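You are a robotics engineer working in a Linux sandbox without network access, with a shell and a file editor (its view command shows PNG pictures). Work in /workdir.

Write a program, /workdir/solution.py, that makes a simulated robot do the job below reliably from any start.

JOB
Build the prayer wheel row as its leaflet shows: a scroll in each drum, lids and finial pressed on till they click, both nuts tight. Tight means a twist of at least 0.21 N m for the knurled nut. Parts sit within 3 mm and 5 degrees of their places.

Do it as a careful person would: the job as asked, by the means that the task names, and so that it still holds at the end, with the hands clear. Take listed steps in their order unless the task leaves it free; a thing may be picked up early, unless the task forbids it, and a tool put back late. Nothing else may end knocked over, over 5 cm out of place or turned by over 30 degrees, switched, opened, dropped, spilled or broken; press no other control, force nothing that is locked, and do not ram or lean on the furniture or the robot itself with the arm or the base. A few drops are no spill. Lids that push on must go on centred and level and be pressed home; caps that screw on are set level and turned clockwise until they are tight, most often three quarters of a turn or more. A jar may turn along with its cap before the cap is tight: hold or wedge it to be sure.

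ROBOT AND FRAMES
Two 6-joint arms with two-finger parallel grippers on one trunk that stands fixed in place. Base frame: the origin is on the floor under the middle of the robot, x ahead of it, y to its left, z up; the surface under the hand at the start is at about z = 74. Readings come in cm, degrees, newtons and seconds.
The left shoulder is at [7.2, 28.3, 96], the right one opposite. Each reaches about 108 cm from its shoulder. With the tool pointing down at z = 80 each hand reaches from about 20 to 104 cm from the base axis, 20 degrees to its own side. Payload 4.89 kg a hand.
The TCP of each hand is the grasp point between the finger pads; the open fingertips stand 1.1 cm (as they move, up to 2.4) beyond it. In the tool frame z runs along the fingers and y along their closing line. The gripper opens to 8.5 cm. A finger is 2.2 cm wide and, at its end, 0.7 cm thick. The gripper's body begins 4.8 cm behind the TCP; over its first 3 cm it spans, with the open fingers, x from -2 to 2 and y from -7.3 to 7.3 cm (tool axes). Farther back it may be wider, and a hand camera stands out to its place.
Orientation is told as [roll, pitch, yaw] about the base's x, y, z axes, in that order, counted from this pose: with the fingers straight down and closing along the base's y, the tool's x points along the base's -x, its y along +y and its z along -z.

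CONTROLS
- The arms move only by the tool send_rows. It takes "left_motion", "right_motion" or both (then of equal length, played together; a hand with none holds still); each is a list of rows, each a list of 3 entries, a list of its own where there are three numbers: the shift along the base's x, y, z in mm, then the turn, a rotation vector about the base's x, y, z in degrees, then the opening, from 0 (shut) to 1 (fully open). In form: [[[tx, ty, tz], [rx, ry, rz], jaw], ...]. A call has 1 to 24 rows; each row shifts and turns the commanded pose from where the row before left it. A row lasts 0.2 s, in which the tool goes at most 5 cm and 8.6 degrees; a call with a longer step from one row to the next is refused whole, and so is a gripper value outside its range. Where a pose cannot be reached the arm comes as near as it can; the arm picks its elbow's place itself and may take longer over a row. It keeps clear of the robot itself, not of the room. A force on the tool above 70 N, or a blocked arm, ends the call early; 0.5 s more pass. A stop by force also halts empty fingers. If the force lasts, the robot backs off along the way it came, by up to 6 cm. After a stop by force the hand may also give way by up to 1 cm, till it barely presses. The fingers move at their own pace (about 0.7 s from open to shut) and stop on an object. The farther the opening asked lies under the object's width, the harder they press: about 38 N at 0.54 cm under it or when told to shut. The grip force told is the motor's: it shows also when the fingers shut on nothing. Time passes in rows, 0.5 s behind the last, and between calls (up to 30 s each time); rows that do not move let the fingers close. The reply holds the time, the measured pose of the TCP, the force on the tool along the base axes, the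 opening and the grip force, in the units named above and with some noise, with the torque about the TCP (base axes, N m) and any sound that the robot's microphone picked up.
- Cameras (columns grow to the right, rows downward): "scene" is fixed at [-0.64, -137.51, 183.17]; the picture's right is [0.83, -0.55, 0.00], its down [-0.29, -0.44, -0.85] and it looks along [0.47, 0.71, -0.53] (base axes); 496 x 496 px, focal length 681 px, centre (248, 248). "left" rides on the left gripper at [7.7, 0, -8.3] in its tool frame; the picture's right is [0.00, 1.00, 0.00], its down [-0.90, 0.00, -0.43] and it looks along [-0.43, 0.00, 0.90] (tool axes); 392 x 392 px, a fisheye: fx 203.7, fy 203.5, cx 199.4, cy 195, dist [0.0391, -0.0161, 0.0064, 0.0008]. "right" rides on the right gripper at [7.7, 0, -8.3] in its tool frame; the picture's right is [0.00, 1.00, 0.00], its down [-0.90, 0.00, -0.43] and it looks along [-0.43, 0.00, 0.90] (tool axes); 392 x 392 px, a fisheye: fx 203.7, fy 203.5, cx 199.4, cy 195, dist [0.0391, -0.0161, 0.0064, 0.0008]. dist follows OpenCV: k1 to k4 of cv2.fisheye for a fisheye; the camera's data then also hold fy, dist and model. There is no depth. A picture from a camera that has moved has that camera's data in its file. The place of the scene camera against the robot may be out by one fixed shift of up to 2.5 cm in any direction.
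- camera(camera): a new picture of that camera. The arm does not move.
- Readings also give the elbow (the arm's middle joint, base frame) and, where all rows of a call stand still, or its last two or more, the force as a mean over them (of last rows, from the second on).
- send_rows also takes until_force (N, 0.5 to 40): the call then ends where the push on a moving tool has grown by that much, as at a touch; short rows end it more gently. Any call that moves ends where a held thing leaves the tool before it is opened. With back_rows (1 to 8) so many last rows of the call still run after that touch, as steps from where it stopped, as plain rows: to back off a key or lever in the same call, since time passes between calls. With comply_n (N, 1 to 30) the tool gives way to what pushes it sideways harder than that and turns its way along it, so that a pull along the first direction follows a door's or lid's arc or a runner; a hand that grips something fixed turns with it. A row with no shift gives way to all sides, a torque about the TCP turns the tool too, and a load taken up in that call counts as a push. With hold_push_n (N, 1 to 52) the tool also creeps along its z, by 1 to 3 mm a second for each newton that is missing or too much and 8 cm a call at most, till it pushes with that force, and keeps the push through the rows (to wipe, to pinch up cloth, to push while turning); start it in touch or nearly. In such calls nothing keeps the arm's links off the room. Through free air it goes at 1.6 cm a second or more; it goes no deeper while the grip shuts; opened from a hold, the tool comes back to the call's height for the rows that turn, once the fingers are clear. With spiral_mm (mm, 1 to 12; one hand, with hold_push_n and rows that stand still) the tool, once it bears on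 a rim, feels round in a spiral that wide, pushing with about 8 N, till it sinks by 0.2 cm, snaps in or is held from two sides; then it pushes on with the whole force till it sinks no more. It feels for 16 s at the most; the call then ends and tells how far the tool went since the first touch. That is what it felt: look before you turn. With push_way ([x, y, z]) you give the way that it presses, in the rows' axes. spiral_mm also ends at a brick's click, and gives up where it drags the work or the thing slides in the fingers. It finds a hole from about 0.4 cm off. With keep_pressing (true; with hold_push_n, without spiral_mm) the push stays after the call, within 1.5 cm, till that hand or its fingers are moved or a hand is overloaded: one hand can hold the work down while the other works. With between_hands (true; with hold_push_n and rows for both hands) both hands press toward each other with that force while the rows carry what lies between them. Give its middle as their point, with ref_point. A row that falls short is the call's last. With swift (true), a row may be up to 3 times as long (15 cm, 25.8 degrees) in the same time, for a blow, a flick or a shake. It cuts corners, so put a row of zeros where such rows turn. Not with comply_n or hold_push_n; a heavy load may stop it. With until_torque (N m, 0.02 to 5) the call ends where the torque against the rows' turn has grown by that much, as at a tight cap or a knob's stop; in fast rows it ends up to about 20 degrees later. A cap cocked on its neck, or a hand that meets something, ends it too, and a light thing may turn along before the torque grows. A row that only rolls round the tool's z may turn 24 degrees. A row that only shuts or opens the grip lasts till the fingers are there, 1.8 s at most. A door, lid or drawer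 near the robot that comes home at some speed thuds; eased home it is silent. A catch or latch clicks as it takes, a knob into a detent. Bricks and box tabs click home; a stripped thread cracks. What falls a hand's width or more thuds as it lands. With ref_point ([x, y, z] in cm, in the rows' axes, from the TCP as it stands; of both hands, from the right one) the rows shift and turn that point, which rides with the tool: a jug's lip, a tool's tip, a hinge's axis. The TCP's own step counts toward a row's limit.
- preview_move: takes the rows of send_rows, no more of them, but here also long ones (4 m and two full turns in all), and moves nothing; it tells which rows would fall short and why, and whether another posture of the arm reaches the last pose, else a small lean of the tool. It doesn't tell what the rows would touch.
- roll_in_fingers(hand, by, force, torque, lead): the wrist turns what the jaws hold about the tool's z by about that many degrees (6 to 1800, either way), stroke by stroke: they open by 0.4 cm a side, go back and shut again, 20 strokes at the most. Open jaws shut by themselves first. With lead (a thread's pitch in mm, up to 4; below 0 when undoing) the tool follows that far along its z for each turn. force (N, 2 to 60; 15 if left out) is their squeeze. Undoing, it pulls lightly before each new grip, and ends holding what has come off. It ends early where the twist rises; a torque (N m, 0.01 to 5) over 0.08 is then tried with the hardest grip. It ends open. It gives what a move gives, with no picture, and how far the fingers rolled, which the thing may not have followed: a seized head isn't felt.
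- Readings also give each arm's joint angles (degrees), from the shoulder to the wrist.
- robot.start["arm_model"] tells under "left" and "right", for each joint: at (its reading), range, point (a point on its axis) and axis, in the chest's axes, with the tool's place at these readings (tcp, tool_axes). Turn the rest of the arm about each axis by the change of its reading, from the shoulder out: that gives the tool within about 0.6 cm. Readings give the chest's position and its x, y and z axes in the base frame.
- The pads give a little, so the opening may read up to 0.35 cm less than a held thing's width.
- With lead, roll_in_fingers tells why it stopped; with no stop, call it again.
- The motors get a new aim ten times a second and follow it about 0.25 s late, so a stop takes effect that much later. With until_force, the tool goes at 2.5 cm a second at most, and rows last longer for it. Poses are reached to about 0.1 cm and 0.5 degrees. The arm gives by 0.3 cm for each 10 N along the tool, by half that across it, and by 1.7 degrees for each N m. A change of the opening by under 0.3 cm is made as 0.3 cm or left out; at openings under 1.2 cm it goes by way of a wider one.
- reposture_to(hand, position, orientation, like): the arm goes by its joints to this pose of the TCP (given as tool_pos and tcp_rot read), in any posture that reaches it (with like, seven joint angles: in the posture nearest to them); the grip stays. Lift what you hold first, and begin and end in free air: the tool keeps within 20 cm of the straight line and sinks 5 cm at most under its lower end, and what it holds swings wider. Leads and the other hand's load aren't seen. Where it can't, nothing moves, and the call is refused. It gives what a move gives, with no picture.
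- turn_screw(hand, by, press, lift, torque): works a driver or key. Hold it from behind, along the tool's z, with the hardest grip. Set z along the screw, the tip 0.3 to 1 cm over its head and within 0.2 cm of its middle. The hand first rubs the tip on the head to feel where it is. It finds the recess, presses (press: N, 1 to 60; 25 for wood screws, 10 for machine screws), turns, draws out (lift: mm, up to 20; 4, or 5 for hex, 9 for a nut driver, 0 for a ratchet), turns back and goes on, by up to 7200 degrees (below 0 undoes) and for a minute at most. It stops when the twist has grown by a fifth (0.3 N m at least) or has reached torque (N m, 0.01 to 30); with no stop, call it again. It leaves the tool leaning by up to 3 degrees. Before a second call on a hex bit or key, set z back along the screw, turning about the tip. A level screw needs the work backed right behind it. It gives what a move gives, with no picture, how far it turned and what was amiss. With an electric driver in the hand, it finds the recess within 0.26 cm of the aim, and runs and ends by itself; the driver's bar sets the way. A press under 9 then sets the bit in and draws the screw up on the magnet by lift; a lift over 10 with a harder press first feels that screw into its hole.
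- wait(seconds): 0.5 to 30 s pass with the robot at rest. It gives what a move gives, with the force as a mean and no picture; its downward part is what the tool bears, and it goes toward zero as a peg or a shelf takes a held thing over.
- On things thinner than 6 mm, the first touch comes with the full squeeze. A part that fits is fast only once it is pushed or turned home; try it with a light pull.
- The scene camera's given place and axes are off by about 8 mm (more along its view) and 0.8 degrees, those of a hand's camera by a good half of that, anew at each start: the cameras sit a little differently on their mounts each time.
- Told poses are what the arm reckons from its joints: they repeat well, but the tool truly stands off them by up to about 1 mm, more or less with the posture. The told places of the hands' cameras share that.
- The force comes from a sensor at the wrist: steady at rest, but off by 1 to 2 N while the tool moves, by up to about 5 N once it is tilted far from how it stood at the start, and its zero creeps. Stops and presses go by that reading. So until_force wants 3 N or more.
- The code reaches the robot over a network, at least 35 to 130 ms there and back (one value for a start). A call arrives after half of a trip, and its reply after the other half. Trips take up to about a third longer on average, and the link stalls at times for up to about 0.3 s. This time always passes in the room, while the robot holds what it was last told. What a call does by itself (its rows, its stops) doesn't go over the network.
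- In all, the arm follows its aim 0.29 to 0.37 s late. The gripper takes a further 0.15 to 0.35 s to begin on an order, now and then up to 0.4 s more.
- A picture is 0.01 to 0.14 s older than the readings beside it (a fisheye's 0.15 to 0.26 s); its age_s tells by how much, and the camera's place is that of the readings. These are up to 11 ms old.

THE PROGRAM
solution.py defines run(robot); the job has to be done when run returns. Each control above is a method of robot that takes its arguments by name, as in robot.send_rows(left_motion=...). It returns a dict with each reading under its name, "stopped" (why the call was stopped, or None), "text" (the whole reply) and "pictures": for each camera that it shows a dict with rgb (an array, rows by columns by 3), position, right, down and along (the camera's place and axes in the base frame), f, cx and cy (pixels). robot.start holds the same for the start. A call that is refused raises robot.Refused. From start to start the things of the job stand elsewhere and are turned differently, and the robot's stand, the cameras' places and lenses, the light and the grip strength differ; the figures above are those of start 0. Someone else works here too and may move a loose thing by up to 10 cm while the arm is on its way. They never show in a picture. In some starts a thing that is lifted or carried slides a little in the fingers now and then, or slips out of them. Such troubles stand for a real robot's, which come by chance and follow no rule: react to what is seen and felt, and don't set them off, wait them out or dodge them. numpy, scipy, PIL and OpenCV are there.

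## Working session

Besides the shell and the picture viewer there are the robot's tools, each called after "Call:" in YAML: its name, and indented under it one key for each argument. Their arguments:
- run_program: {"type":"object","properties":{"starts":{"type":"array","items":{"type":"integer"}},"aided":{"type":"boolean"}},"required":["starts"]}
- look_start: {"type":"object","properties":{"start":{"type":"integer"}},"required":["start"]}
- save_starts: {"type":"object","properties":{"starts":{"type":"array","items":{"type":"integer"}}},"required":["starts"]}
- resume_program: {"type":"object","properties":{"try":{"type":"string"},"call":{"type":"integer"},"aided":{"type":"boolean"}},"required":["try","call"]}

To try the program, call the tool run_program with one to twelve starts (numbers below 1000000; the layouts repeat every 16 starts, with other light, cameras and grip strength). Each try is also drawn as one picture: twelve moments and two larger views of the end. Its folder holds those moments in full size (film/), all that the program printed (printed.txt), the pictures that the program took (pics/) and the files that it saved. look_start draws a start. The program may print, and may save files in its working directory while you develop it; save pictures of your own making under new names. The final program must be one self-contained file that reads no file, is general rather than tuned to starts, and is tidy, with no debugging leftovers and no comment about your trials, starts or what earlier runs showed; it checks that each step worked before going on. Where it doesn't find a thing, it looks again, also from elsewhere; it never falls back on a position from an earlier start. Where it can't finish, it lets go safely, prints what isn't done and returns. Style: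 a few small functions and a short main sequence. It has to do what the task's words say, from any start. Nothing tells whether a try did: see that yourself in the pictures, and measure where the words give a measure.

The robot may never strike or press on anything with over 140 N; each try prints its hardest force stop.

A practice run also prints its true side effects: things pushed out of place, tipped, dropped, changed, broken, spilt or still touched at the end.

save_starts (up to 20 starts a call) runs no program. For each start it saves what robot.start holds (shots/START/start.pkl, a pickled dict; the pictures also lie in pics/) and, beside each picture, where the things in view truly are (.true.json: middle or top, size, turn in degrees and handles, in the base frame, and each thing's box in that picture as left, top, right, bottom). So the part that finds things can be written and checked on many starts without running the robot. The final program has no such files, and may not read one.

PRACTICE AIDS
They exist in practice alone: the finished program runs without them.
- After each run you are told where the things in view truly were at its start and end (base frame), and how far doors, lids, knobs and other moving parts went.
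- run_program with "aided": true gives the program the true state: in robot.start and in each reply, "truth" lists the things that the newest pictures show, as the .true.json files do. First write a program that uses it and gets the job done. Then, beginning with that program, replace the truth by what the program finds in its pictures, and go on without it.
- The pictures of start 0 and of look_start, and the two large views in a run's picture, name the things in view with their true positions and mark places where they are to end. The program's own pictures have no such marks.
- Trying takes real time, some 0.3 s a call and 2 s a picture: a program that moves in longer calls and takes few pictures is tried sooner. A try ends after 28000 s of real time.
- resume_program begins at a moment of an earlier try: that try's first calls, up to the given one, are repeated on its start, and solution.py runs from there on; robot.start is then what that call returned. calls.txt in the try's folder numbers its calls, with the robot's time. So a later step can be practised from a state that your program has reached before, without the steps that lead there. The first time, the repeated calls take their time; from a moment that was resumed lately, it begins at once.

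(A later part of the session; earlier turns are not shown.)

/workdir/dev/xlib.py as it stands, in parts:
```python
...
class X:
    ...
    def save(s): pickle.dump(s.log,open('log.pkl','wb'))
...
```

Call:
run_program:
  starts: [145,146,147,148,149,150,151,152,153,154,155,156]

```text
start 145: the program ran to its end; ended at 1429 s after 479 calls; force stops 0; side effects: none; picture: runs/038_start145/film.png
truly, at the start (base frame, cm): bearing collar middle [95.6, 7.9, 74.6], turned -105.0 degrees; copper drum middle [93.9, 23.0, 76.6], turned -116.0 degrees; prayer scroll middle [68.3, 38.4, 75.9], turned -170.0 degrees; bearing collar middle [69.6, -2.0, 74.6], turned 88.0 degrees; copper drum middle [58.5, 15.1, 76.6], turned 49.0 degrees; prayer scroll middle [111.2, 44.8, 75.9], turned 100.0 degrees; bearing collar middle [77.9, 29.0, 74.6], turned -3.0 degrees; copper drum middle [92.6, 44.0, 76.6], turned -102.0 degrees; prayer scroll middle [86.1, 28.7, 75.9], turned -153.0 degrees; turned post middle [86.1, -24.2, 78.5], turned -113.0 degrees; turned post middle [97.1, -4.5, 78.5], turned -26.0 degrees; top beam middle [64.6, -21.8, 75.1], turned -176.0 degrees; ridged roof middle [78.9, -43.1, 76.2], turned -145.0 degrees; drum lid middle [95.1, 32.0, 75.4], turned 70.0 degrees; drum lid middle [74.6, 60.0, 75.4], turned 80.0 degrees; drum lid middle [84.7, 62.5, 75.4], turned 54.0 degrees
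truly, at the end (base frame, cm): copper drum middle [83.0, 1.0, 80.2], turned -136.0 degrees; copper drum middle [82.9, 8.0, 80.2], turned 28.0 degrees; copper drum middle [82.9, 15.0, 80.2], turned -151.0 degrees; turned post middle [82.9, -4.7, 80.9], turned -52.0 degrees; turned post middle [82.9, 20.8, 80.9], turned 0.0 degrees; top beam middle [82.9, 8.0, 86.5], turned 90.0 degrees; ridged roof middle [82.8, 8.1, 89.0], turned -90.0 degrees; drum lid middle [83.0, 1.0, 83.6], turned 48.0 degrees; drum lid middle [82.9, 15.0, 83.6], turned 48.0 degrees; drum lid middle [82.9, 8.0, 83.6], turned 13.0 degrees; knurled nut middle [82.9, -4.8, 88.0], turned -107.0 degrees; knurled nut middle [82.9, 20.8, 88.0], turned 93.0 degrees; roof finial middle [82.8, 8.1, 92.1], turned 101.0 degrees
The prayer wheel row is built.

start 146: the program ran to its end; ended at 1343 s after 454 calls; force stops 0; side effects: none; picture: runs/038_start146/film.png
truly, at the start (base frame, cm): bearing collar middle [66.7, 14.5, 74.6], turned 179.0 degrees; copper drum middle [90.0, 57.7, 76.6], turned -87.0 degrees; prayer scroll middle [94.0, 30.7, 75.9], turned -84.0 degrees; bearing collar middle [74.8, 21.9, 74.6], turned 42.0 degrees; copper drum middle [63.5, 27.2, 76.6], turned 102.0 degrees; prayer scroll middle [71.2, 37.2, 75.9], turned -79.0 degrees; bearing collar middle [63.4, 5.1, 74.6], turned 156.0 degrees; copper drum middle [61.4, 58.1, 76.6], turned 133.0 degrees; prayer scroll middle [90.1, 48.2, 75.9], turned 159.0 degrees; turned post middle [96.6, 8.0, 78.5], turned 168.0 degrees; turned post middle [94.2, -24.6, 78.5], turned 43.0 degrees; top beam middle [69.0, -23.1, 75.1], turned -93.0 degrees; ridged roof middle [82.4, -22.0, 76.2], turned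 -75.0 degrees; drum lid middle [83.2, 34.3, 75.4], turned -60.0 degrees; drum lid middle [79.9, 60.2, 75.4], turned -68.0 degrees; drum lid middle [67.3, 49.0, 75.4], turned 54.0 degrees
truly, at the end (base frame, cm): copper drum middle [82.9, 1.1, 80.2], turned -147.0 degrees; copper drum middle [83.0, 15.1, 80.2], turned 62.0 degrees; copper drum middle [83.0, 8.1, 80.2], turned 71.0 degrees; turned post middle [83.0, 20.8, 80.9], turned -106.0 degrees; turned post middle [82.9, -4.7, 80.9], turned 104.0 degrees; top beam middle [82.9, 8.1, 86.5], turned -90.0 degrees; ridged roof middle [83.0, 8.1, 89.0], turned -90.0 degrees; drum lid middle [82.9, 1.1, 83.6], turned -88.0 degrees; drum lid middle [83.0, 8.1, 83.6], turned -121.0 degrees; drum lid middle [82.9, 15.1, 83.6], turned 21.0 degrees; knurled nut middle [82.9, -4.8, 88.0], turned -75.0 degrees; knurled nut middle [82.9, 20.8, 88.0], turned 103.0 degrees; roof finial middle [83.0, 8.1, 92.1], turned -93.0 degrees
The prayer wheel row is built.

start 147: the program ran to its end; ended at 2027 s after 706 calls; force stops 0; side effects: none; picture: runs/038_start147/film.png
truly, at the start (base frame, cm): bearing collar middle [67.2, -7.8, 74.6], turned 152.0 degrees; copper drum middle [63.1, 21.0, 76.6], turned -73.0 degrees; prayer scroll middle [93.5, 7.1, 75.9], turned -44.0 degrees; bearing collar middle [66.9, -17.0, 74.6], turned 152.0 degrees; copper drum middle [92.2, 17.0, 76.6], turned -155.0 degrees; prayer scroll middle [93.3, 27.5, 75.9], turned 14.0 degrees; bearing collar middle [65.6, -25.4, 74.6], turned 13.0 degrees; copper drum middle [91.9, 44.2, 76.6], turned 95.0 degrees; prayer scroll middle [65.1, 34.5, 75.9], turned 147.0 degrees; turned post middle [59.6, -30.5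, 78.5], turned -151.0 degrees; turned post middle [65.4, -30.3, 78.5], turned -175.0 degrees; top beam middle [100.3, -30.7, 75.1], turned -87.0 degrees; ridged roof middle [87.6, -30.0, 76.2], turned -86.0 degrees; drum lid middle [80.9, 37.4, 75.4], turned -176.0 degrees; drum lid middle [68.9, 1.0, 75.4], turned -135.0 degrees; drum lid middle [78.1, 22.3, 75.4], turned 72.0 degrees
truly, at the end (base frame, cm): copper drum middle [83.0, -9.0, 80.2], turned -82.0 degrees; copper drum middle [82.9, -2.0, 80.2], turned 176.0 degrees; copper drum middle [83.0, 5.0, 80.2], turned 44.0 degrees; turned post middle [83.0, -14.8, 80.9], turned -97.0 degrees; turned post middle [82.8, 10.8, 80.9], turned 156.0 degrees; top beam middle [82.9, -2.1, 86.5], turned -90.0 degrees; ridged roof middle [82.9, -2.0, 89.0], turned 90.0 degrees; drum lid middle [83.0, 5.0, 83.6], turned 151.0 degrees; drum lid middle [83.0, -9.0, 83.6], turned -92.0 degrees; drum lid middle [82.9, -2.0, 83.6], turned 48.0 degrees; knurled nut middle [83.0, -14.8, 88.0], turned -96.0 degrees; knurled nut middle [82.9, 10.8, 88.0], turned 158.0 degrees; roof finial middle [82.9, -2.0, 92.1], turned 132.0 degrees
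Mishap: the collar has slipped out of the fingers.
Mishap: the collar has slipped out of the fingers.
Mishap: the collar has slipped out of the fingers.
Mishap: the drum has slipped out of the fingers.
Mishap: the drum has slipped out of the fingers.
Mishap: the scroll was not gripped.
Mishap: the nut has slipped out of the fingers.
The prayer wheel row is built.

start 148: the program ran to its end; ended at 1689 s after 597 calls; force stops 0; side effects: none; picture: runs/038_start148/film.png
truly, at the start (base frame, cm): bearing collar middle [58.7, 11.0, 74.6], turned -63.0 degrees; copper drum middle [72.2, 12.8, 76.6], turned -154.0 degrees; prayer scroll middle [93.3, 0.3, 75.9], turned 56.0 degrees; bearing collar middle [97.9, -17.5, 74.6], turned 171.0 degrees; copper drum middle [65.8, -8.6, 76.6], turned -154.0 degrees; prayer scroll middle [88.7, 24.7, 75.9], turned 16.0 degrees; bearing collar middle [89.3, -35.8, 74.6], turned 144.0 degrees; copper drum middle [55.9, 23.6, 76.6], turned 104.0 degrees; prayer scroll middle [75.1, 21.1, 75.9], turned -42.0 degrees; turned post middle [60.4, -33.1, 78.5], turned 174.0 degrees; turned post middle [73.8, -15.7, 78.5], turned 114.0 degrees; top beam middle [70.5, -34.9, 75.1], turned -91.0 degrees; ridged roof middle [80.1, -34.6, 76.2], turned -90.0 degrees; drum lid middle [93.7, 35.6, 75.4], turned -70.0 degrees; drum lid middle [95.3, 15.0, 75.4], turned 138.0 degrees; drum lid middle [75.5, 28.2, 75.4], turned 180.0 degrees
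truly, at the end (base frame, cm): copper drum middle [82.9, 0.0, 80.2], turned 175.0 degrees; copper drum middle [83.0, -7.0, 80.2], turned -146.0 degrees; copper drum middle [83.0, -14.0, 80.2], turned 105.0 degrees; turned post middle [83.1, -19.8, 80.9], turned -126.0 degrees; turned post middle [83.0, 5.9, 80.9], turned 84.0 degrees; top beam middle [83.1, -6.9, 86.5], turned 90.0 degrees; ridged roof middle [83.2, -6.9, 89.0], turned -90.0 degrees; drum lid middle [83.0, -7.0, 83.6], turned -102.0 degrees; drum lid middle [83.0, -14.0, 83.6], turned 88.0 degrees; drum lid middle [82.9, 0.0, 83.6], turned 159.0 degrees; knurled nut middle [82.9, 5.8, 88.0], turned 112.0 degrees; knurled nut middle [83.1, -19.8, 88.0], turned -80.0 degrees; roof finial middle [83.2, -6.9, 92.1], turned -145.0 degrees
Mishap: the collar has slipped out of the fingers.
Mishap: the collar has slid in the fingers.
Mishap: the scroll was not gripped.
Mishap: the lid has slipped out of the fingers.
Mishap: the nut has slipped out of the fingers.
Mishap: the roof has slipped out of the fingers.
The prayer wheel row is built.

start 149: the program ran to its end; ended at 1411 s after 477 calls; force stops 0; side effects: none; picture: runs/038_start149/film.png
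truly, at the start (base frame, cm): bearing collar middle [72.4, 30.0, 74.6], turned 60.0 degrees; copper drum middle [68.7, 42.9, 76.6], turned -9.0 degrees; prayer scroll middle [94.0, 24.4, 75.9], turned -118.0 degrees; bearing collar middle [74.4, -5.9, 74.6], turned -2.0 degrees; copper drum middle [53.9, 29.0, 76.6], turned -21.0 degrees; prayer scroll middle [71.4, 7.7, 75.9], turned 78.0 degrees; bearing collar middle [66.1, 22.2, 74.6], turned 152.0 degrees; copper drum middle [58.4, 20.1, 76.6], turned -19.0 degrees; prayer scroll middle [89.8, 50.0, 75.9], turned -77.0 degrees; turned post middle [69.4, 1.7, 78.5], turned -176.0 degrees; turned post middle [94.9, 9.3, 78.5], turned -110.0 degrees; top beam middle [62.9, -16.3, 75.1], turned -88.0 degrees; ridged roof middle [82.3, -26.5, 76.2], turned 124.0 degrees; drum lid middle [84.8, 27.3, 75.4], turned 91.0 degrees; drum lid middle [72.3, 59.8, 75.4], turned -41.0 degrees; drum lid middle [98.2, 43.5, 75.4], turned 89.0 degrees
truly, at the end (base frame, cm): copper drum middle [82.9, 1.1, 80.2], turned -60.0 degrees; copper drum middle [82.9, 8.0, 80.2], turned -50.0 degrees; copper drum middle [82.9, 15.0, 80.2], turned -52.0 degrees; turned post middle [82.9, 20.9, 80.9], turned 144.0 degrees; turned post middle [82.9, -4.7, 80.9], turned -118.0 degrees; top beam middle [83.0, 8.0, 86.5], turned -90.0 degrees; ridged roof middle [82.9, 8.0, 89.0], turned -89.0 degrees; drum lid middle [82.9, 8.0, 83.6], turned 122.0 degrees; drum lid middle [82.9, 15.0, 83.6], turned -84.0 degrees; drum lid middle [82.9, 1.1, 83.6], turned 49.0 degrees; knurled nut middle [82.9, -4.8, 88.0], turned 79.0 degrees; knurled nut middle [82.9, 20.8, 88.0], turned 174.0 degrees; roof finial middle [82.9, 8.0, 92.1], turned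 -130.0 degrees
The prayer wheel row is built.

start 150: the program ran to its end; ended at 1738 s after 596 calls; force stops 0; side effects: none; picture: runs/038_start150/film.png
truly, at the start (base frame, cm): bearing collar middle [61.6, 6.2, 74.6], turned 76.0 degrees; copper drum middle [72.7, 5.3, 76.6], turned -64.0 degrees; prayer scroll middle [104.9, 34.0, 75.9], turned -22.0 degrees; bearing collar middle [71.8, -13.2, 74.6], turned 14.0 degrees; copper drum middle [57.0, 25.4, 76.6], turned -173.0 degrees; prayer scroll middle [67.9, 15.7, 75.9], turned 31.0 degrees; bearing collar middle [60.0, -23.8, 74.6], turned -64.0 degrees; copper drum middle [84.0, 11.1, 76.6], turned 165.0 degrees; prayer scroll middle [97.7, -9.7, 75.9], turned -135.0 degrees; turned post middle [64.1, -17.5, 78.5], turned -126.0 degrees; turned post middle [94.1, -47.0, 78.5], turned 126.0 degrees; top beam middle [71.3, -46.4, 75.1], turned -90.0 degrees; ridged roof middle [82.6, -47.1, 76.2], turned -106.0 degrees; drum lid middle [81.3, 22.8, 75.4], turned 122.0 degrees; drum lid middle [100.8, 22.1, 75.4], turned 170.0 degrees; drum lid middle [78.2, 38.9, 75.4], turned 149.0 degrees
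truly, at the end (base frame, cm): copper drum middle [83.0, -11.9, 80.2], turned -70.0 degrees; copper drum middle [83.0, -18.9, 80.2], turned -164.0 degrees; copper drum middle [83.0, -4.9, 80.2], turned 115.0 degrees; turned post middle [83.1, -24.7, 80.9], turned -64.0 degrees; turned post middle [82.9, 0.8, 80.9], turned -162.0 degrees; top beam middle [90.9, -9.5, 75.0], turned 89.0 degrees; ridged roof middle [92.3, -12.7, 77.7], turned -82.0 degrees; drum lid middle [83.0, -11.9, 83.6], turned 78.0 degrees; drum lid middle [83.0, -18.9, 83.6], turned 158.0 degrees; drum lid middle [83.0, -4.9, 83.6], turned 105.0 degrees; knurled nut middle [83.1, -24.7, 88.0], turned 173.0 degrees; knurled nut middle [83.0, 0.9, 88.0], turned 78.0 degrees; roof finial middle [94.4, -12.5, 75.4], turned -74.0 degrees
Mishap: the scroll has slipped out of the fingers.
Mishap: the post has slipped out of the fingers.
Mishap: the beam was not gripped.
Mishap: the roof does not meet its seat.
Mishap: the roof does not meet its seat.
Mishap: the roof does not meet its seat.
The prayer wheel row is built.

start 151: the program ran to its end; ended at 1667 s after 578 calls; force stops 0; side effects: none; picture: runs/038_start151/film.png
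truly, at the start (base frame, cm): bearing collar middle [59.6, 20.3, 74.6], turned -139.0 degrees; copper drum middle [76.8, 56.4, 76.6], turned 41.0 degrees; prayer scroll middle [68.7, 11.5, 75.9], turned -78.0 degrees; bearing collar middle [66.3, -2.6, 74.6], turned -131.0 degrees; copper drum middle [94.4, 49.1, 76.6], turned 170.0 degrees; prayer scroll middle [68.1, 31.6, 75.9], turned -173.0 degrees; bearing collar middle [64.3, -10.6, 74.6], turned -119.0 degrees; copper drum middle [57.3, 41.6, 76.6], turned -101.0 degrees; prayer scroll middle [93.5, 34.6, 75.9], turned -17.0 degrees; turned post middle [91.0, 5.8, 78.5], turned -37.0 degrees; turned post middle [75.4, 2.2, 78.5], turned 73.0 degrees; top beam middle [73.0, -29.0, 75.1], turned -90.0 degrees; ridged roof middle [89.7, -27.2, 76.2], turned 157.0 degrees; drum lid middle [76.1, 36.9, 75.4], turned -76.0 degrees; drum lid middle [80.4, 24.5, 75.4], turned 42.0 degrees; drum lid middle [108.7, 30.3, 75.4], turned -175.0 degrees
truly, at the end (base frame, cm): copper drum middle [83.0, 3.0, 80.2], turned -25.0 degrees; copper drum middle [83.0, -4.0, 80.2], turned 121.0 degrees; copper drum middle [83.0, 10.0, 80.2], turned -158.0 degrees; turned post middle [83.0, -9.7, 80.9], turned -72.0 degrees; turned post middle [82.9, 15.8, 80.9], turned 34.0 degrees; top beam middle [82.9, 3.1, 86.5], turned 90.0 degrees; ridged roof middle [82.9, 3.1, 89.0], turned -90.0 degrees; drum lid middle [83.0, 10.0, 83.6], turned -103.0 degrees; drum lid middle [83.0, 3.0, 83.6], turned 2.0 degrees; drum lid middle [83.0, -4.0, 83.6], turned -178.0 degrees; knurled nut middle [83.0, 15.8, 88.0], turned -86.0 degrees; knurled nut middle [83.0, -9.8, 88.0], turned 62.0 degrees; roof finial middle [82.9, 3.1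, 92.1], turned -91.0 degrees
Mishap: the collar has slipped out of the fingers.
Mishap: the lid has slipped out of the fingers.
Mishap: the nut has slipped out of the fingers.
The prayer wheel row is built.

start 152: the program ran to its end; ended at 1523 s after 480 calls; force stops 0; side effects: none; picture: runs/038_start152/film.png
truly, at the start (base frame, cm): bearing collar middle [73.8, 9.6, 74.6], turned 21.0 degrees; copper drum middle [84.5, 32.1, 76.6], turned -129.0 degrees; prayer scroll middle [92.2, 12.1, 75.9], turned -141.0 degrees; bearing collar middle [86.9, -27.7, 74.6], turned 90.0 degrees; copper drum middle [71.5, 20.5, 76.6], turned -109.0 degrees; prayer scroll middle [57.5, 37.5, 75.9], turned 50.0 degrees; bearing collar middle [74.1, 0.1, 74.6], turned 62.0 degrees; copper drum middle [53.2, 9.8, 76.6], turned 110.0 degrees; prayer scroll middle [99.9, 32.6, 75.9], turned -112.0 degrees; turned post middle [86.6, -41.4, 78.5], turned 161.0 degrees; turned post middle [75.1, -8.4, 78.5], turned -69.0 degrees; top beam middle [74.1, -33.2, 75.1], turned -93.0 degrees; ridged roof middle [60.9, -38.0, 76.2], turned -128.0 degrees; drum lid middle [91.2, 21.7, 75.4], turned -173.0 degrees; drum lid middle [53.6, 21.6, 75.4], turned -123.0 degrees; drum lid middle [76.5, 42.3, 75.4], turned -152.0 degrees
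truly, at the end (base frame, cm): copper drum middle [83.0, -8.9, 80.2], turned 180.0 degrees; copper drum middle [83.0, -1.9, 80.2], turned -139.0 degrees; copper drum middle [83.0, 5.2, 80.2], turned 92.0 degrees; turned post middle [82.9, 10.9, 80.9], turned -154.0 degrees; turned post middle [82.9, -14.7, 80.9], turned -29.0 degrees; top beam middle [82.9, -1.9, 86.5], turned 90.0 degrees; ridged roof middle [82.9, -1.8, 89.0], turned -89.0 degrees; drum lid middle [83.0, -8.9, 83.6], turned 178.0 degrees; drum lid middle [83.0, 5.2, 83.6], turned -132.0 degrees; drum lid middle [83.0, -1.9, 83.6], turned -178.0 degrees; knurled nut middle [83.0, 10.9, 88.0], turned 40.0 degrees; knurled nut middle [83.0, -14.7, 88.0], turned 62.0 degrees; roof finial middle [82.9, -1.8, 92.1], turned 90.0 degrees
Mishap: the drum is not where it was.
The prayer wheel row is built.

start 153: the program ran to its end; ended at 1490 s after 499 calls; force stops 0; side effects: none; picture: runs/038_start153/film.png
truly, at the start (base frame, cm): bearing collar middle [76.3, -31.0, 74.6], turned 60.0 degrees; copper drum middle [78.8, 17.3, 76.6], turned -7.0 degrees; prayer scroll middle [78.6, 28.3, 75.9], turned -161.0 degrees; bearing collar middle [86.0, 10.5, 74.6], turned 134.0 degrees; copper drum middle [54.1, 7.7, 76.6], turned -137.0 degrees; prayer scroll middle [94.3, 0.4, 75.9], turned 9.0 degrees; bearing collar middle [57.9, -26.2, 74.6], turned 12.0 degrees; copper drum middle [65.3, 20.0, 76.6], turned -46.0 degrees; prayer scroll middle [74.5, 37.5, 75.9], turned 41.0 degrees; turned post middle [103.7, -48.6, 78.5], turned 56.0 degrees; turned post middle [85.4, -43.9, 78.5], turned -90.0 degrees; top beam middle [67.6, -31.6, 75.1], turned -91.0 degrees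; ridged roof middle [76.9, -47.9, 76.2], turned -78.0 degrees; drum lid middle [72.0, 4.0, 75.4], turned -42.0 degrees; drum lid middle [94.6, 22.2, 75.4], turned -101.0 degrees; drum lid middle [100.7, 33.6, 75.4], turned 29.0 degrees
truly, at the end (base frame, cm): copper drum middle [82.9, -5.0, 80.2], turned -59.0 degrees; copper drum middle [83.0, -11.9, 80.2], turned -146.0 degrees; copper drum middle [83.0, -19.0, 80.2], turned -51.0 degrees; turned post middle [83.0, 0.9, 80.9], turned 127.0 degrees; turned post middle [82.9, -24.8, 80.9], turned -17.0 degrees; top beam middle [83.0, -12.0, 86.5], turned 90.0 degrees; ridged roof middle [83.0, -12.1, 89.0], turned 90.0 degrees; drum lid middle [83.0, -19.0, 83.6], turned -67.0 degrees; drum lid middle [82.9, -5.0, 83.6], turned -133.0 degrees; drum lid middle [83.0, -11.9, 83.6], turned -12.0 degrees; knurled nut middle [83.0, -24.7, 88.0], turned -110.0 degrees; knurled nut middle [82.9, 0.9, 88.0], turned -133.0 degrees; roof finial middle [83.0, -12.1, 92.1], turned -86.0 degrees
Mishap: the lid was not gripped.
The prayer wheel row is built.

start 154: the program ran to its end; ended at 1373 s after 467 calls; force stops 0; side effects: none; picture: runs/038_start154/film.png
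truly, at the start (base frame, cm): bearing collar middle [90.7, -10.1, 74.6], turned -91.0 degrees; copper drum middle [60.3, 5.5, 76.6], turned -177.0 degrees; prayer scroll middle [61.3, -6.5, 75.9], turned -24.0 degrees; bearing collar middle [71.7, 10.2, 74.6], turned -162.0 degrees; copper drum middle [96.9, 16.0, 76.6], turned 19.0 degrees; prayer scroll middle [87.2, 8.4, 75.9], turned 146.0 degrees; bearing collar middle [93.3, 8.5, 74.6], turned -116.0 degrees; copper drum middle [75.3, 38.5, 76.6], turned 98.0 degrees; prayer scroll middle [77.6, 16.2, 75.9], turned 30.0 degrees; turned post middle [92.1, -66.0, 78.5], turned 161.0 degrees; turned post middle [95.5, -44.6, 78.5], turned 75.0 degrees; top beam middle [62.8, -37.9, 75.1], turned -66.0 degrees; ridged roof middle [78.1, -41.3, 76.2], turned -90.0 degrees; drum lid middle [91.2, 37.3, 75.4], turned 92.0 degrees; drum lid middle [69.5, 20.0, 75.4], turned -23.0 degrees; drum lid middle [99.6, 32.7, 75.4], turned -143.0 degrees
truly, at the end (base frame, cm): copper drum middle [83.1, -12.0, 80.2], turned -176.0 degrees; copper drum middle [83.1, -18.9, 80.2], turned -32.0 degrees; copper drum middle [83.0, -4.9, 80.2], turned 29.0 degrees; turned post middle [83.0, -24.7, 80.9], turned -118.0 degrees; turned post middle [82.9, 0.8, 80.9], turned 142.0 degrees; top beam middle [83.0, -11.9, 86.5], turned 90.0 degrees; ridged roof middle [83.0, -11.8, 89.0], turned 90.0 degrees; drum lid middle [83.0, -4.9, 83.6], turned 47.0 degrees; drum lid middle [83.1, -18.9, 83.6], turned -64.0 degrees; drum lid middle [83.1, -12.0, 83.6], turned -175.0 degrees; knurled nut middle [83.0, 0.8, 88.0], turned 102.0 degrees; knurled nut middle [83.0, -24.8, 88.0], turned -45.0 degrees; roof finial middle [83.0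, -11.8, 92.1], turned -90.0 degrees
The prayer wheel row is built.

start 155: the program ran to its end; ended at 1447 s after 500 calls; force stops 0; side effects: none; picture: runs/038_start155/film.png
truly, at the start (base frame, cm): bearing collar middle [66.2, -14.4, 74.6], turned -59.0 degrees; copper drum middle [54.3, 33.2, 76.6], turned -154.0 degrees; prayer scroll middle [77.5, 29.0, 75.9], turned -79.0 degrees; bearing collar middle [79.9, -12.3, 74.6], turned -82.0 degrees; copper drum middle [84.4, 27.4, 76.6], turned -91.0 degrees; prayer scroll middle [70.6, 44.4, 75.9], turned -101.0 degrees; bearing collar middle [68.2, 8.1, 74.6], turned -161.0 degrees; copper drum middle [80.9, 54.6, 76.6], turned -123.0 degrees; prayer scroll middle [108.2, 40.6, 75.9], turned 79.0 degrees; turned post middle [64.2, 1.2, 78.5], turned -84.0 degrees; turned post middle [105.4, -32.2, 78.5], turned -122.0 degrees; top beam middle [72.9, -21.5, 75.1], turned -90.0 degrees; ridged roof middle [86.6, -33.6, 76.2], turned 65.0 degrees; drum lid middle [57.2, 21.2, 75.4], turned 84.0 degrees; drum lid middle [92.0, 15.5, 75.4], turned 9.0 degrees; drum lid middle [92.3, 35.6, 75.4], turned -15.0 degrees
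truly, at the end (base frame, cm): copper drum middle [83.0, 7.9, 80.2], turned 174.0 degrees; copper drum middle [83.0, 0.9, 80.2], turned -150.0 degrees; copper drum middle [83.0, 14.9, 80.2], turned 177.0 degrees; turned post middle [83.0, 20.7, 80.9], turned -128.0 degrees; turned post middle [83.1, -4.9, 80.9], turned -52.0 degrees; top beam middle [83.0, 8.0, 86.5], turned -90.0 degrees; ridged roof middle [82.9, 8.1, 89.0], turned 90.0 degrees; drum lid middle [83.0, 14.9, 83.6], turned 93.0 degrees; drum lid middle [83.0, 0.9, 83.6], turned 122.0 degrees; drum lid middle [83.0, 7.9, 83.6], turned -34.0 degrees; knurled nut middle [83.0, -4.9, 88.0], turned -87.0 degrees; knurled nut middle [82.9, 20.7, 88.0], turned 28.0 degrees; roof finial middle [82.9, 8.1, 92.1], turned -88.0 degrees
Mishap: the collar was not gripped.
The prayer wheel row is built.

start 156: the program ran to its end; ended at 1485 s after 497 calls; force stops 0; side effects: none; picture: runs/038_start156/film.png
truly, at the start (base frame, cm): bearing collar middle [54.1, -20.0, 74.6], turned -35.0 degrees; copper drum middle [62.8, 7.3, 76.6], turned 10.0 degrees; prayer scroll middle [96.3, 2.3, 75.9], turned 4.0 degrees; bearing collar middle [74.5, 4.4, 74.6], turned 169.0 degrees; copper drum middle [54.0, 11.0, 76.6], turned -153.0 degrees; prayer scroll middle [52.7, 26.5, 75.9], turned -8.0 degrees; bearing collar middle [91.8, -17.5, 74.6], turned 97.0 degrees; copper drum middle [71.1, 12.6, 76.6], turned 58.0 degrees; prayer scroll middle [84.8, 26.1, 75.9], turned 87.0 degrees; turned post middle [86.5, -48.4, 78.5], turned 146.0 degrees; turned post middle [93.3, -41.4, 78.5], turned -127.0 degrees; top beam middle [72.2, -29.7, 75.1], turned -88.0 degrees; ridged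 roof middle [82.4, -30.2, 76.2], turned -94.0 degrees; drum lid middle [62.3, 19.6, 75.4], turned 169.0 degrees; drum lid middle [91.3, 50.6, 75.4], turned 123.0 degrees; drum lid middle [93.8, 29.8, 75.4], turned 160.0 degrees
truly, at the end (base frame, cm): copper drum middle [83.0, 5.0, 80.2], turned -10.0 degrees; copper drum middle [83.0, -8.9, 80.2], turned -152.0 degrees; copper drum middle [83.0, -2.0, 80.2], turned 68.0 degrees; turned post middle [83.0, -14.7, 80.9], turned -143.0 degrees; turned post middle [82.9, 10.8, 80.9], turned -63.0 degrees; top beam middle [82.9, -2.1, 86.5], turned 90.0 degrees; ridged roof middle [82.9, -2.0, 89.0], turned -90.0 degrees; drum lid middle [83.0, 5.0, 83.6], turned 157.0 degrees; drum lid middle [83.0, -2.0, 83.6], turned 93.0 degrees; drum lid middle [83.0, -8.9, 83.6], turned 133.0 degrees; knurled nut middle [82.9, 10.8, 88.0], turned -156.0 degrees; knurled nut middle [83.1, -14.8, 88.0], turned 51.0 degrees; roof finial middle [82.9, -2.0, 92.1], turned -93.0 degrees
Mishap: the lid was not gripped.
The prayer wheel row is built.
```

View /workdir/runs/038_start150/film.png

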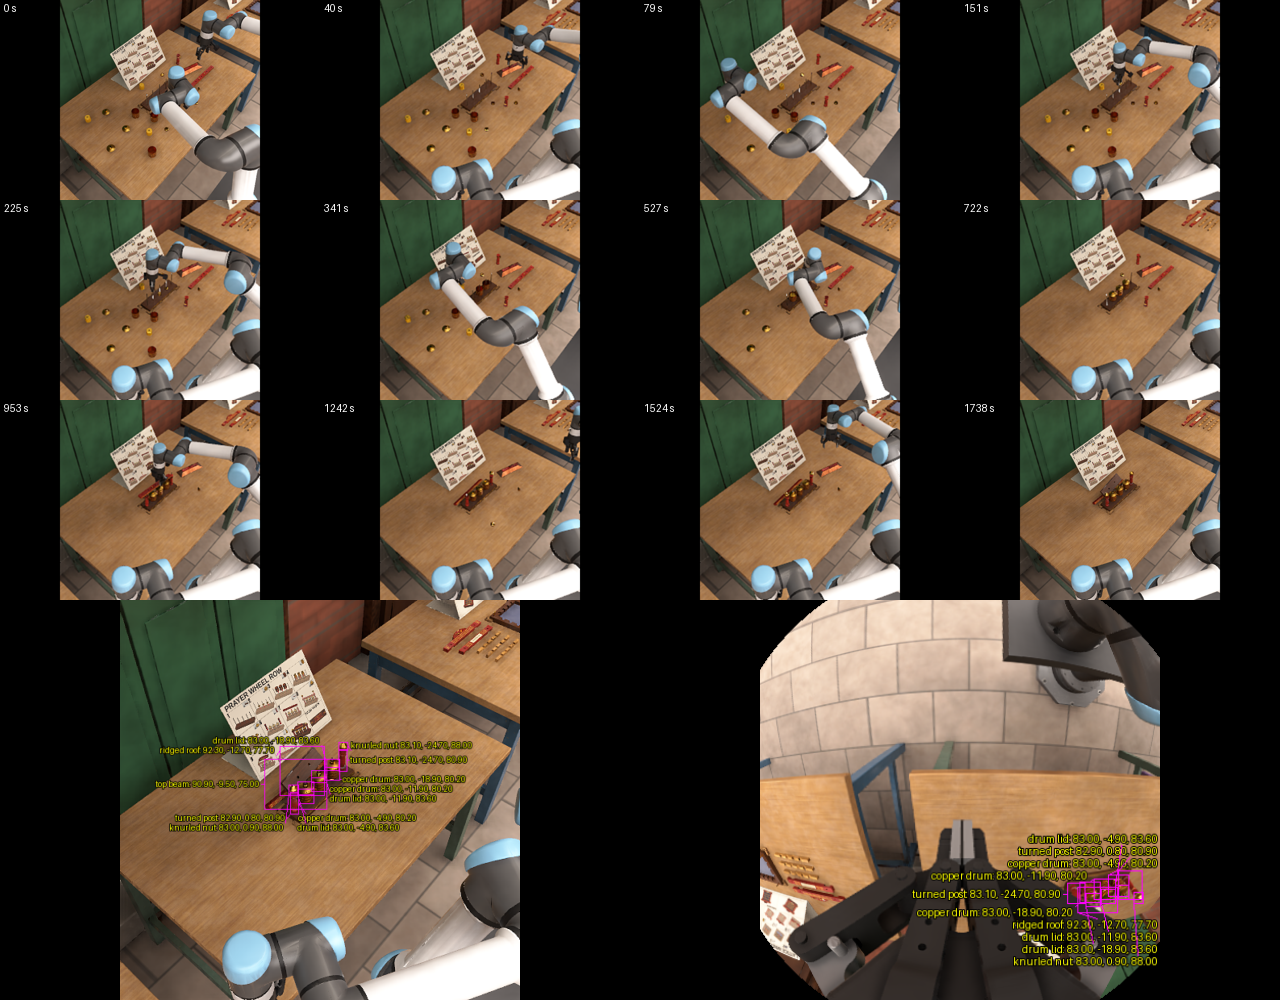

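```bash
cd /workdir && cat dev/tl.py && ls runs/038_start150 runs/038_start150/pics | head -20 && head -5 runs/038_start150/calls.txt && python dev/tl.py 038_start150 400 600 | cut -c1-200
```

```text
import json,glob,re,sys,numpy as np
run=sys.argv[1]; a,b=int(sys.argv[2]),int(sys.argv[3])
calls=[l.split() for l in open(f'/workdir/runs/{run}/calls.txt')]
calls=[c for c in calls if c[0].isdigit()]
pics=iter(sorted((int(re.search(r'(\d+)_',f.split('/')[-1]).group(1)),f) for f in glob.glob(f'/workdir/runs/{run}/pics/*.json') if '/000_' not in f))
out=[];t=0
for c in calls:
    s=f"{c[0]}:{float(c[1])-t:.1f}"; t=float(c[1])
    if c[3]=='camera':
        n,f=next(pics); j=json.load(open(f))
        s=f"[{c[0]} p{n}{f.split('_')[-1][0]}"+str(np.round(j['position']).astype(int).tolist()).replace(' ','')+']'
    if a<=int(c[0])<=b: out.append(s)
print(' '.join(out))
runs/038_start150:
calls.txt
film
film.png
pics
printed.txt
solution.py

runs/038_start150/pics:
000_left.json
000_left.png
000_right.json
000_right.png
000_scene.json
000_scene.png
005_left.json
005_left.png
008_left.json
008_left.png
010_left.json
1 4.3 s send_rows
2 6.1 s send_rows
3 10.2 s send_rows
4 10.3 s camera
5 13.2 s send_rows
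400:17.3 401:1.2 402:1.7 403:1.6 [404 p453r[83,-20,101]] 405:4.3 [406 p455r[88,-32,92]] 407:1.3 408:5.6 409:1.1 410:1.7 [411 p460r[88,-32,85]] 412:1.7 413:3.1 [414 p463r[76,-25,100]] 415:1.4 416:1.3 4
```

```bash
cd /workdir && python dev/tl.py 038_start150 300 470 | fold -w 220; sed -n 330,372p runs/038_start150/calls.txt | tr '\n' ';'; ls runs/038_start150/film; cat runs/038_start150/printed.txt
```

```text
300:1.4 301:1.7 302:1.8 [303 p346l[74,-14,97]] 304:5.7 305:3.1 306:5.6 307:1.9 308:3.1 309:1.8 310:2.3 311:2.3 312:2.8 313:1.7 314:1.3 315:3.6 [316 p360r[57,-19,98]] 317:1.4 318:5.5 319:1.1 320:1.8 [321 p365r[57,-19,91]]
 322:1.7 323:2.9 324:1.9 325:1.6 326:6.7 327:1.9 [328 p373r[84,-20,99]] 329:5.4 [330 p375r[75,-23,99]] 331:5.4 [332 p377r[84,-27,99]] 333:8.8 [334 p379r[67,-21,98]] 335:1.4 336:5.5 337:1.1 338:1.8 [339 p385r[67,-21,91]] 
340:1.8 341:3.4 [342 p388r[79,-31,106]] 343:1.4 344:1.3 345:5.5 346:5.6 347:1.2 348:1.9 349:2.3 [350 p396r[80,-31,107]] 351:4.3 [352 p398r[86,-45,97]] 353:1.3 354:5.5 355:1.2 356:1.9 [357 p403r[86,-45,90]] 358:1.8 359:4.
8 [360 p407r[79,-7,105]] 361:1.4 362:1.3 363:5.6 364:5.5 365:1.2 366:1.7 367:2.4 [368 p415r[79,-7,105]] 369:6.5 370:1.5 [371 p418r[72,-39,92]] 372:1.3 373:5.3 374:1.7 375:3.7 [376 p423r[83,-35,91]] 377:5.6 378:1.1 [379 p
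427r[56,-46,91]] 380:5.6 381:1.1 [382 p430r[83,-58,91]] 383:6.0 384:3.1 [385 p433r[70,-42,92]] 386:1.4 387:5.5 388:1.1 389:1.9 [390 p438r[70,-42,85]] 391:1.7 392:5.7 393:1.9 [394 p442r[83,-20,100]] 395:1.4 396:1.4 397:2.
3 398:17.4 399:1.2 400:17.3 401:1.2 402:1.7 403:1.6 [404 p453r[83,-20,101]] 405:4.3 [406 p455r[88,-32,92]] 407:1.3 408:5.6 409:1.1 410:1.7 [411 p460r[88,-32,85]] 412:1.7 413:3.1 [414 p463r[76,-25,100]] 415:1.4 416:1.3 41
7:1.8 418:53.7 419:54.4 420:63.0 421:2.0 422:1.5 [423 p474r[76,-26,101]] 424:7.8 [425 p476r[90,-52,91]] 426:1.3 427:5.5 428:1.2 429:1.9 [430 p481r[90,-52,84]] 431:1.7 432:5.6 433:1.3 434:5.5 435:1.8 436:1.6 437:1.7 438:5
.8 439:1.1 [440 p491r[71,11,100]] 441:5.3 [442 p493r[45,1,91]] 443:5.6 444:1.1 [445 p496r[73,-10,91]] 446:10.7 447:2.5 448:5.9 449:2.4 [450 p502l[54,5,92]] 451:1.4 452:5.5 453:1.1 454:2.0 [455 p507l[54,5,85]] 456:1.8 457
:3.3 [458 p510l[82,8,100]] 459:1.4 460:1.5 461:1.5 462:4.7 463:1.3 464:53.1 465:53.5 466:61.7 467:1.7 468:1.7 [469 p523l[77,5,101]] 470:5.6
330 780.1 s camera;331 785.5 s send_rows;332 785.6 s camera;333 794.4 s send_rows;334 794.4 s camera;335 795.8 s send_rows;336 801.3 s send_rows;337 802.4 s send_rows;338 804.2 s send_rows;339 804.2 s camera;340 806.0 s send_rows;341 809.4 s send_rows;342 809.4 s camera;343 810.8 s send_rows;344 812.1 s send_rows;345 817.6 s send_rows;346 823.2 s send_rows;347 824.4 s send_rows;348 826.3 s send_rows;349 828.6 s send_rows;350 828.7 s camera;351 833.0 s send_rows;352 833.1 s camera;353 834.4 s send_rows;354 839.9 s send_rows;355 841.1 s send_rows;356 843.0 s send_rows;357 843.0 s camera;358 844.8 s send_rows;359 849.6 s send_rows;360 849.6 s camera;361 851.0 s send_rows;362 852.3 s send_rows;363 857.9 s send_rows;364 863.4 s send_rows;365 864.6 s send_rows;366 866.3 s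 send_rows;367 868.7 s send_rows;368 868.7 s camera;369 875.2 s send_rows;370 876.7 s send_rows;371 876.8 s camera;372 878.1 s send_rows;00_0s.png
01_40s.png
02_79s.png
03_151s.png
04_225s.png
05_341s.png
06_527s.png
07_722s.png
08_953s.png
09_1242s.png
10_1524s.png
11_1738s.png
Mishap: the scroll has slipped out of the fingers.
Mishap: the post has slipped out of the fingers.
Mishap: the beam was not gripped.
Mishap: the roof does not meet its seat.
Mishap: the roof does not meet its seat.
Mishap: the roof does not meet its seat.
The prayer wheel row is built.
```

```bash
cd /workdir && python - <<'E'
from PIL import Image
import glob
P='runs/038_start150/pics/'
ids=[418,423,427,430,433,438,442,453,455]
ims=[Image.open(glob.glob(P+f'{i:03d}_*.png')[0]).convert('RGB').resize((520,520),Image.LANCZOS) for i in ids]
W=Image.new('RGB',(1560,1560))
for k,im in enumerate(ims): W.paste(im,(k%3*520,k//3*520))
W.save('/tmp/a.png')
E
```

```text
(no output)
```

View /tmp/a.png

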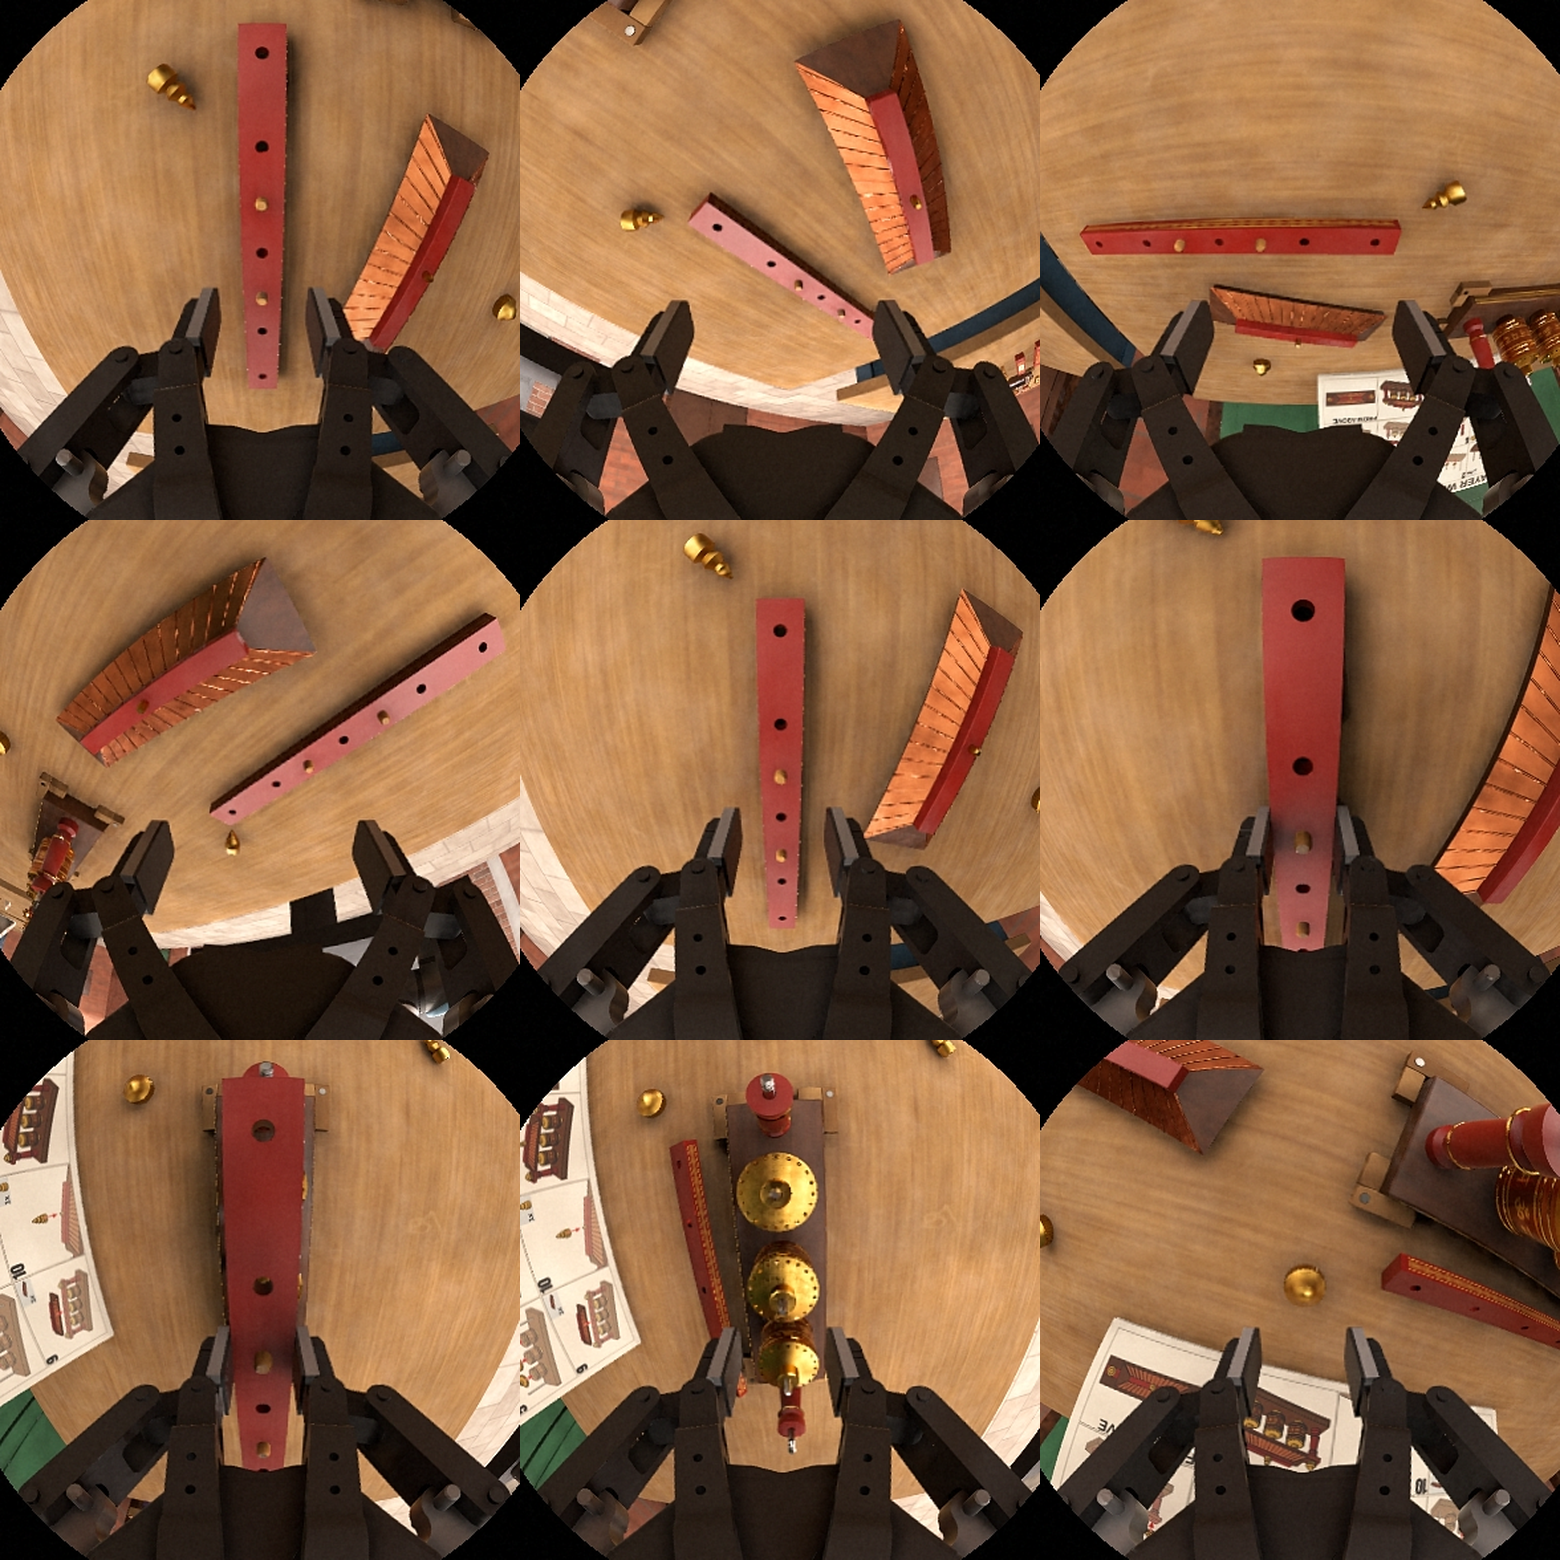

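```bash
cd /workdir && cat runs/038_start150/pics/438_right.json; echo; for s in 149 154 146; do python dev/tl.py 038_start$s 300 360 | fold -w 220; done; grep -h "beam" runs/030_start*/trace.txt | cut -c1-200
```

```text
{"position": [70.39, -42.11, 84.89], "right": [0.9999, -0.0154, -0.0018], "down": [-0.0132, -0.9041, 0.4271], "along": [-0.0083, -0.4272, -0.9041], "f": 203.7, "cx": 199.4, "cy": 195.0, "fy": 203.5, "dist": [0.0391, -0.0161, 0.0064, 0.0008], "model": "fisheye", "age_s": 0.194}
300:2.6 301:1.8 302:1.4 303:3.1 [304 p346l[62,4,98]] 305:1.4 306:5.6 307:1.2 308:1.8 [309 p351l[62,4,91]] 310:1.8 311:3.4 [312 p354l[79,27,106]] 313:1.4 314:1.4 315:5.6 316:5.5 317:1.3 318:1.8 319:2.4 [320 p363l[79,27,10
7]] 321:3.2 [322 p365l[89,17,96]] 323:1.4 324:5.6 325:1.2 326:1.8 [327 p370l[89,17,89]] 328:1.8 329:3.2 [330 p373l[77,3,104]] 331:1.4 332:1.4 333:5.5 334:5.6 335:1.3 336:1.8 337:2.4 [338 p382l[77,3,104]] 339:3.9 [340 p38
4l[63,-9,92]] 341:1.4 342:5.7 343:1.2 344:1.7 [345 p389l[63,-9,85]] 346:1.8 347:4.0 [348 p392l[83,16,100]] 349:1.5 350:1.3 351:3.7 352:1.8 353:1.5 [354 p398l[83,15,101]] 355:5.9 356:2.0 357:6.2 358:1.9 [359 p404r[89,-31,
92]] 360:1.4
300:1.1 301:1.7 [302 p344l[90,33,84]] 303:1.8 304:4.8 [305 p347l[75,-7,98]] 306:1.4 307:1.3 308:4.9 309:1.8 310:1.7 [311 p353l[75,-7,98]] 312:5.7 313:2.7 314:5.6 315:2.1 316:3.1 317:2.0 318:2.4 319:2.4 320:2.5 321:1.8 32
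2:1.3 323:5.2 [324 p367r[85,-63,98]] 325:1.3 326:5.5 327:1.2 328:1.9 [329 p373r[85,-63,91]] 330:1.8 331:4.3 [332 p376r[79,-31,106]] 333:1.4 334:1.3 335:5.6 336:5.5 337:1.2 338:1.9 339:2.4 [340 p384r[79,-31,106]] 341:4.0 
[342 p386r[87,-43,97]] 343:1.3 344:5.6 345:0.9 346:1.7 [347 p392r[87,-43,90]] 348:1.7 349:4.8 [350 p395r[79,-6,105]] 351:1.4 352:1.3 353:5.5 354:2.6 355:8.3 356:1.3 357:1.7 358:2.4 [359 p404r[78,-7,106]] 360:5.6
300:1.9 301:2.2 302:2.5 303:1.7 304:1.2 305:5.8 306:2.1 307:6.1 308:1.6 [309 p351r[86,-25,98]] 310:1.3 311:5.4 312:0.9 313:1.8 [314 p357r[86,-25,91]] 315:1.7 316:3.7 [317 p360r[79,-11,106]] 318:1.3 319:1.3 320:5.5 321:5.
4 322:1.2 323:1.7 324:2.2 [325 p368r[79,-11,107]] 326:5.7 327:1.7 328:6.2 329:2.5 [330 p374l[88,11,95]] 331:1.3 332:5.5 333:1.1 334:1.6 [335 p379l[88,12,88]] 336:1.6 337:3.7 [338 p382l[77,14,104]] 339:1.3 340:1.3 341:5.4
 342:5.2 343:6.8 344:1.2 345:1.7 346:2.2 [347 p392l[77,14,104]] 348:5.6 349:1.2 [350 p395l[69,-15,92]] 351:1.3 352:5.5 353:0.8 354:1.9 [355 p400l[69,-15,85]] 356:1.7 357:3.9 [358 p403l[83,16,100]] 359:1.4 360:1.2
#337 beam/0 r lean0 (71,-46)->0 look(.04,-.04) g2.79 p(.07,.12)s36 b(-.05,-.03)s34 T11.39 seat60 
#362 beam/0 r lean0 (73,-29)->0 look(.02,-.08) g2.82 p(.02,.14)s48 b(-.06,.04)s32 T13.82 SPIRAL(-.02,-.18,-1.12) T12.68 SPIRAL(-.25,.11,-1.33) T11.37 seat67 
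#436 beam/0 r lean0 (74,-33)->0 look(.07,-.00) g2.80 p(.02,.12)s45 b(.08,-.01)s31 T13.78 SPIRAL(-.10,.00,-2.38) T11.39 seat73 
#373 beam/0 r lean0 (68,-32)->0 look(.02,-.03) g2.81 p(-.04,-.03)s26 b(-.01,-.02)s17 T11.46 seat58 
#506 beam/0 r lean0 (63,-38)->0 look(-.00,-.07) g2.81 p(.05,.03)s35 b(-.03,-.06)s29 T12.90 SPIRAL(-.02,.00,-1.08) T11.37 seat69 
#325 beam/0 l lean8u (73,-22)->0 look(-.07,-.13) g2.81 p(.03,.06)s40 b(-.07,-.02)s25 T11.40 seat63 
#328 beam/0 r lean0 (72,-30)->0 look(.04,.01) g2.80 p(-.07,.04)s38 b(-.02,-.03)s31 T11.39 seat58 
#374 beam/0 r lean0 (71,-25)->0 look(.03,.01) g2.80 p(.06,.01)s41 b(.02,-.02)s31 T13.74 SPIRAL(.01,-.03,-1.11) T11.40 seat64 
#347 beam/0 r lean16u (81,-28)->0 look(-.02,-.02) g2.81 p(.07,.11)s37 b(-.04,.00)s37 T13.05 SPIRAL(-.04,-.07,-.62) T11.40 seat55 
#393 beam/0 r lean0 (57,-75)->0 look(.05,-.03) g2.79 p(-.03,.12)s28 b(.14,-.01)s25 T11.42 seat70 
#403 beam/0 r lean0 (55,-9)->0 look(.00,.01) g2.81 p(-.05,.04)s43 b(.11,-.02)s37 T13.99 SPIRAL(.00,.05,-1.11) T11.71 SPIRAL(-.04,-.18,-.23) T11.47 seat59 
#340 beam/0 l lean0 (65,-22)->0 look(-.00,-.16) g2.81 p(-.00,.01)s38 b(.03,-.02)s26 T13.72 SPIRAL(.16,-.08,.00) T11.40 seat53 
```

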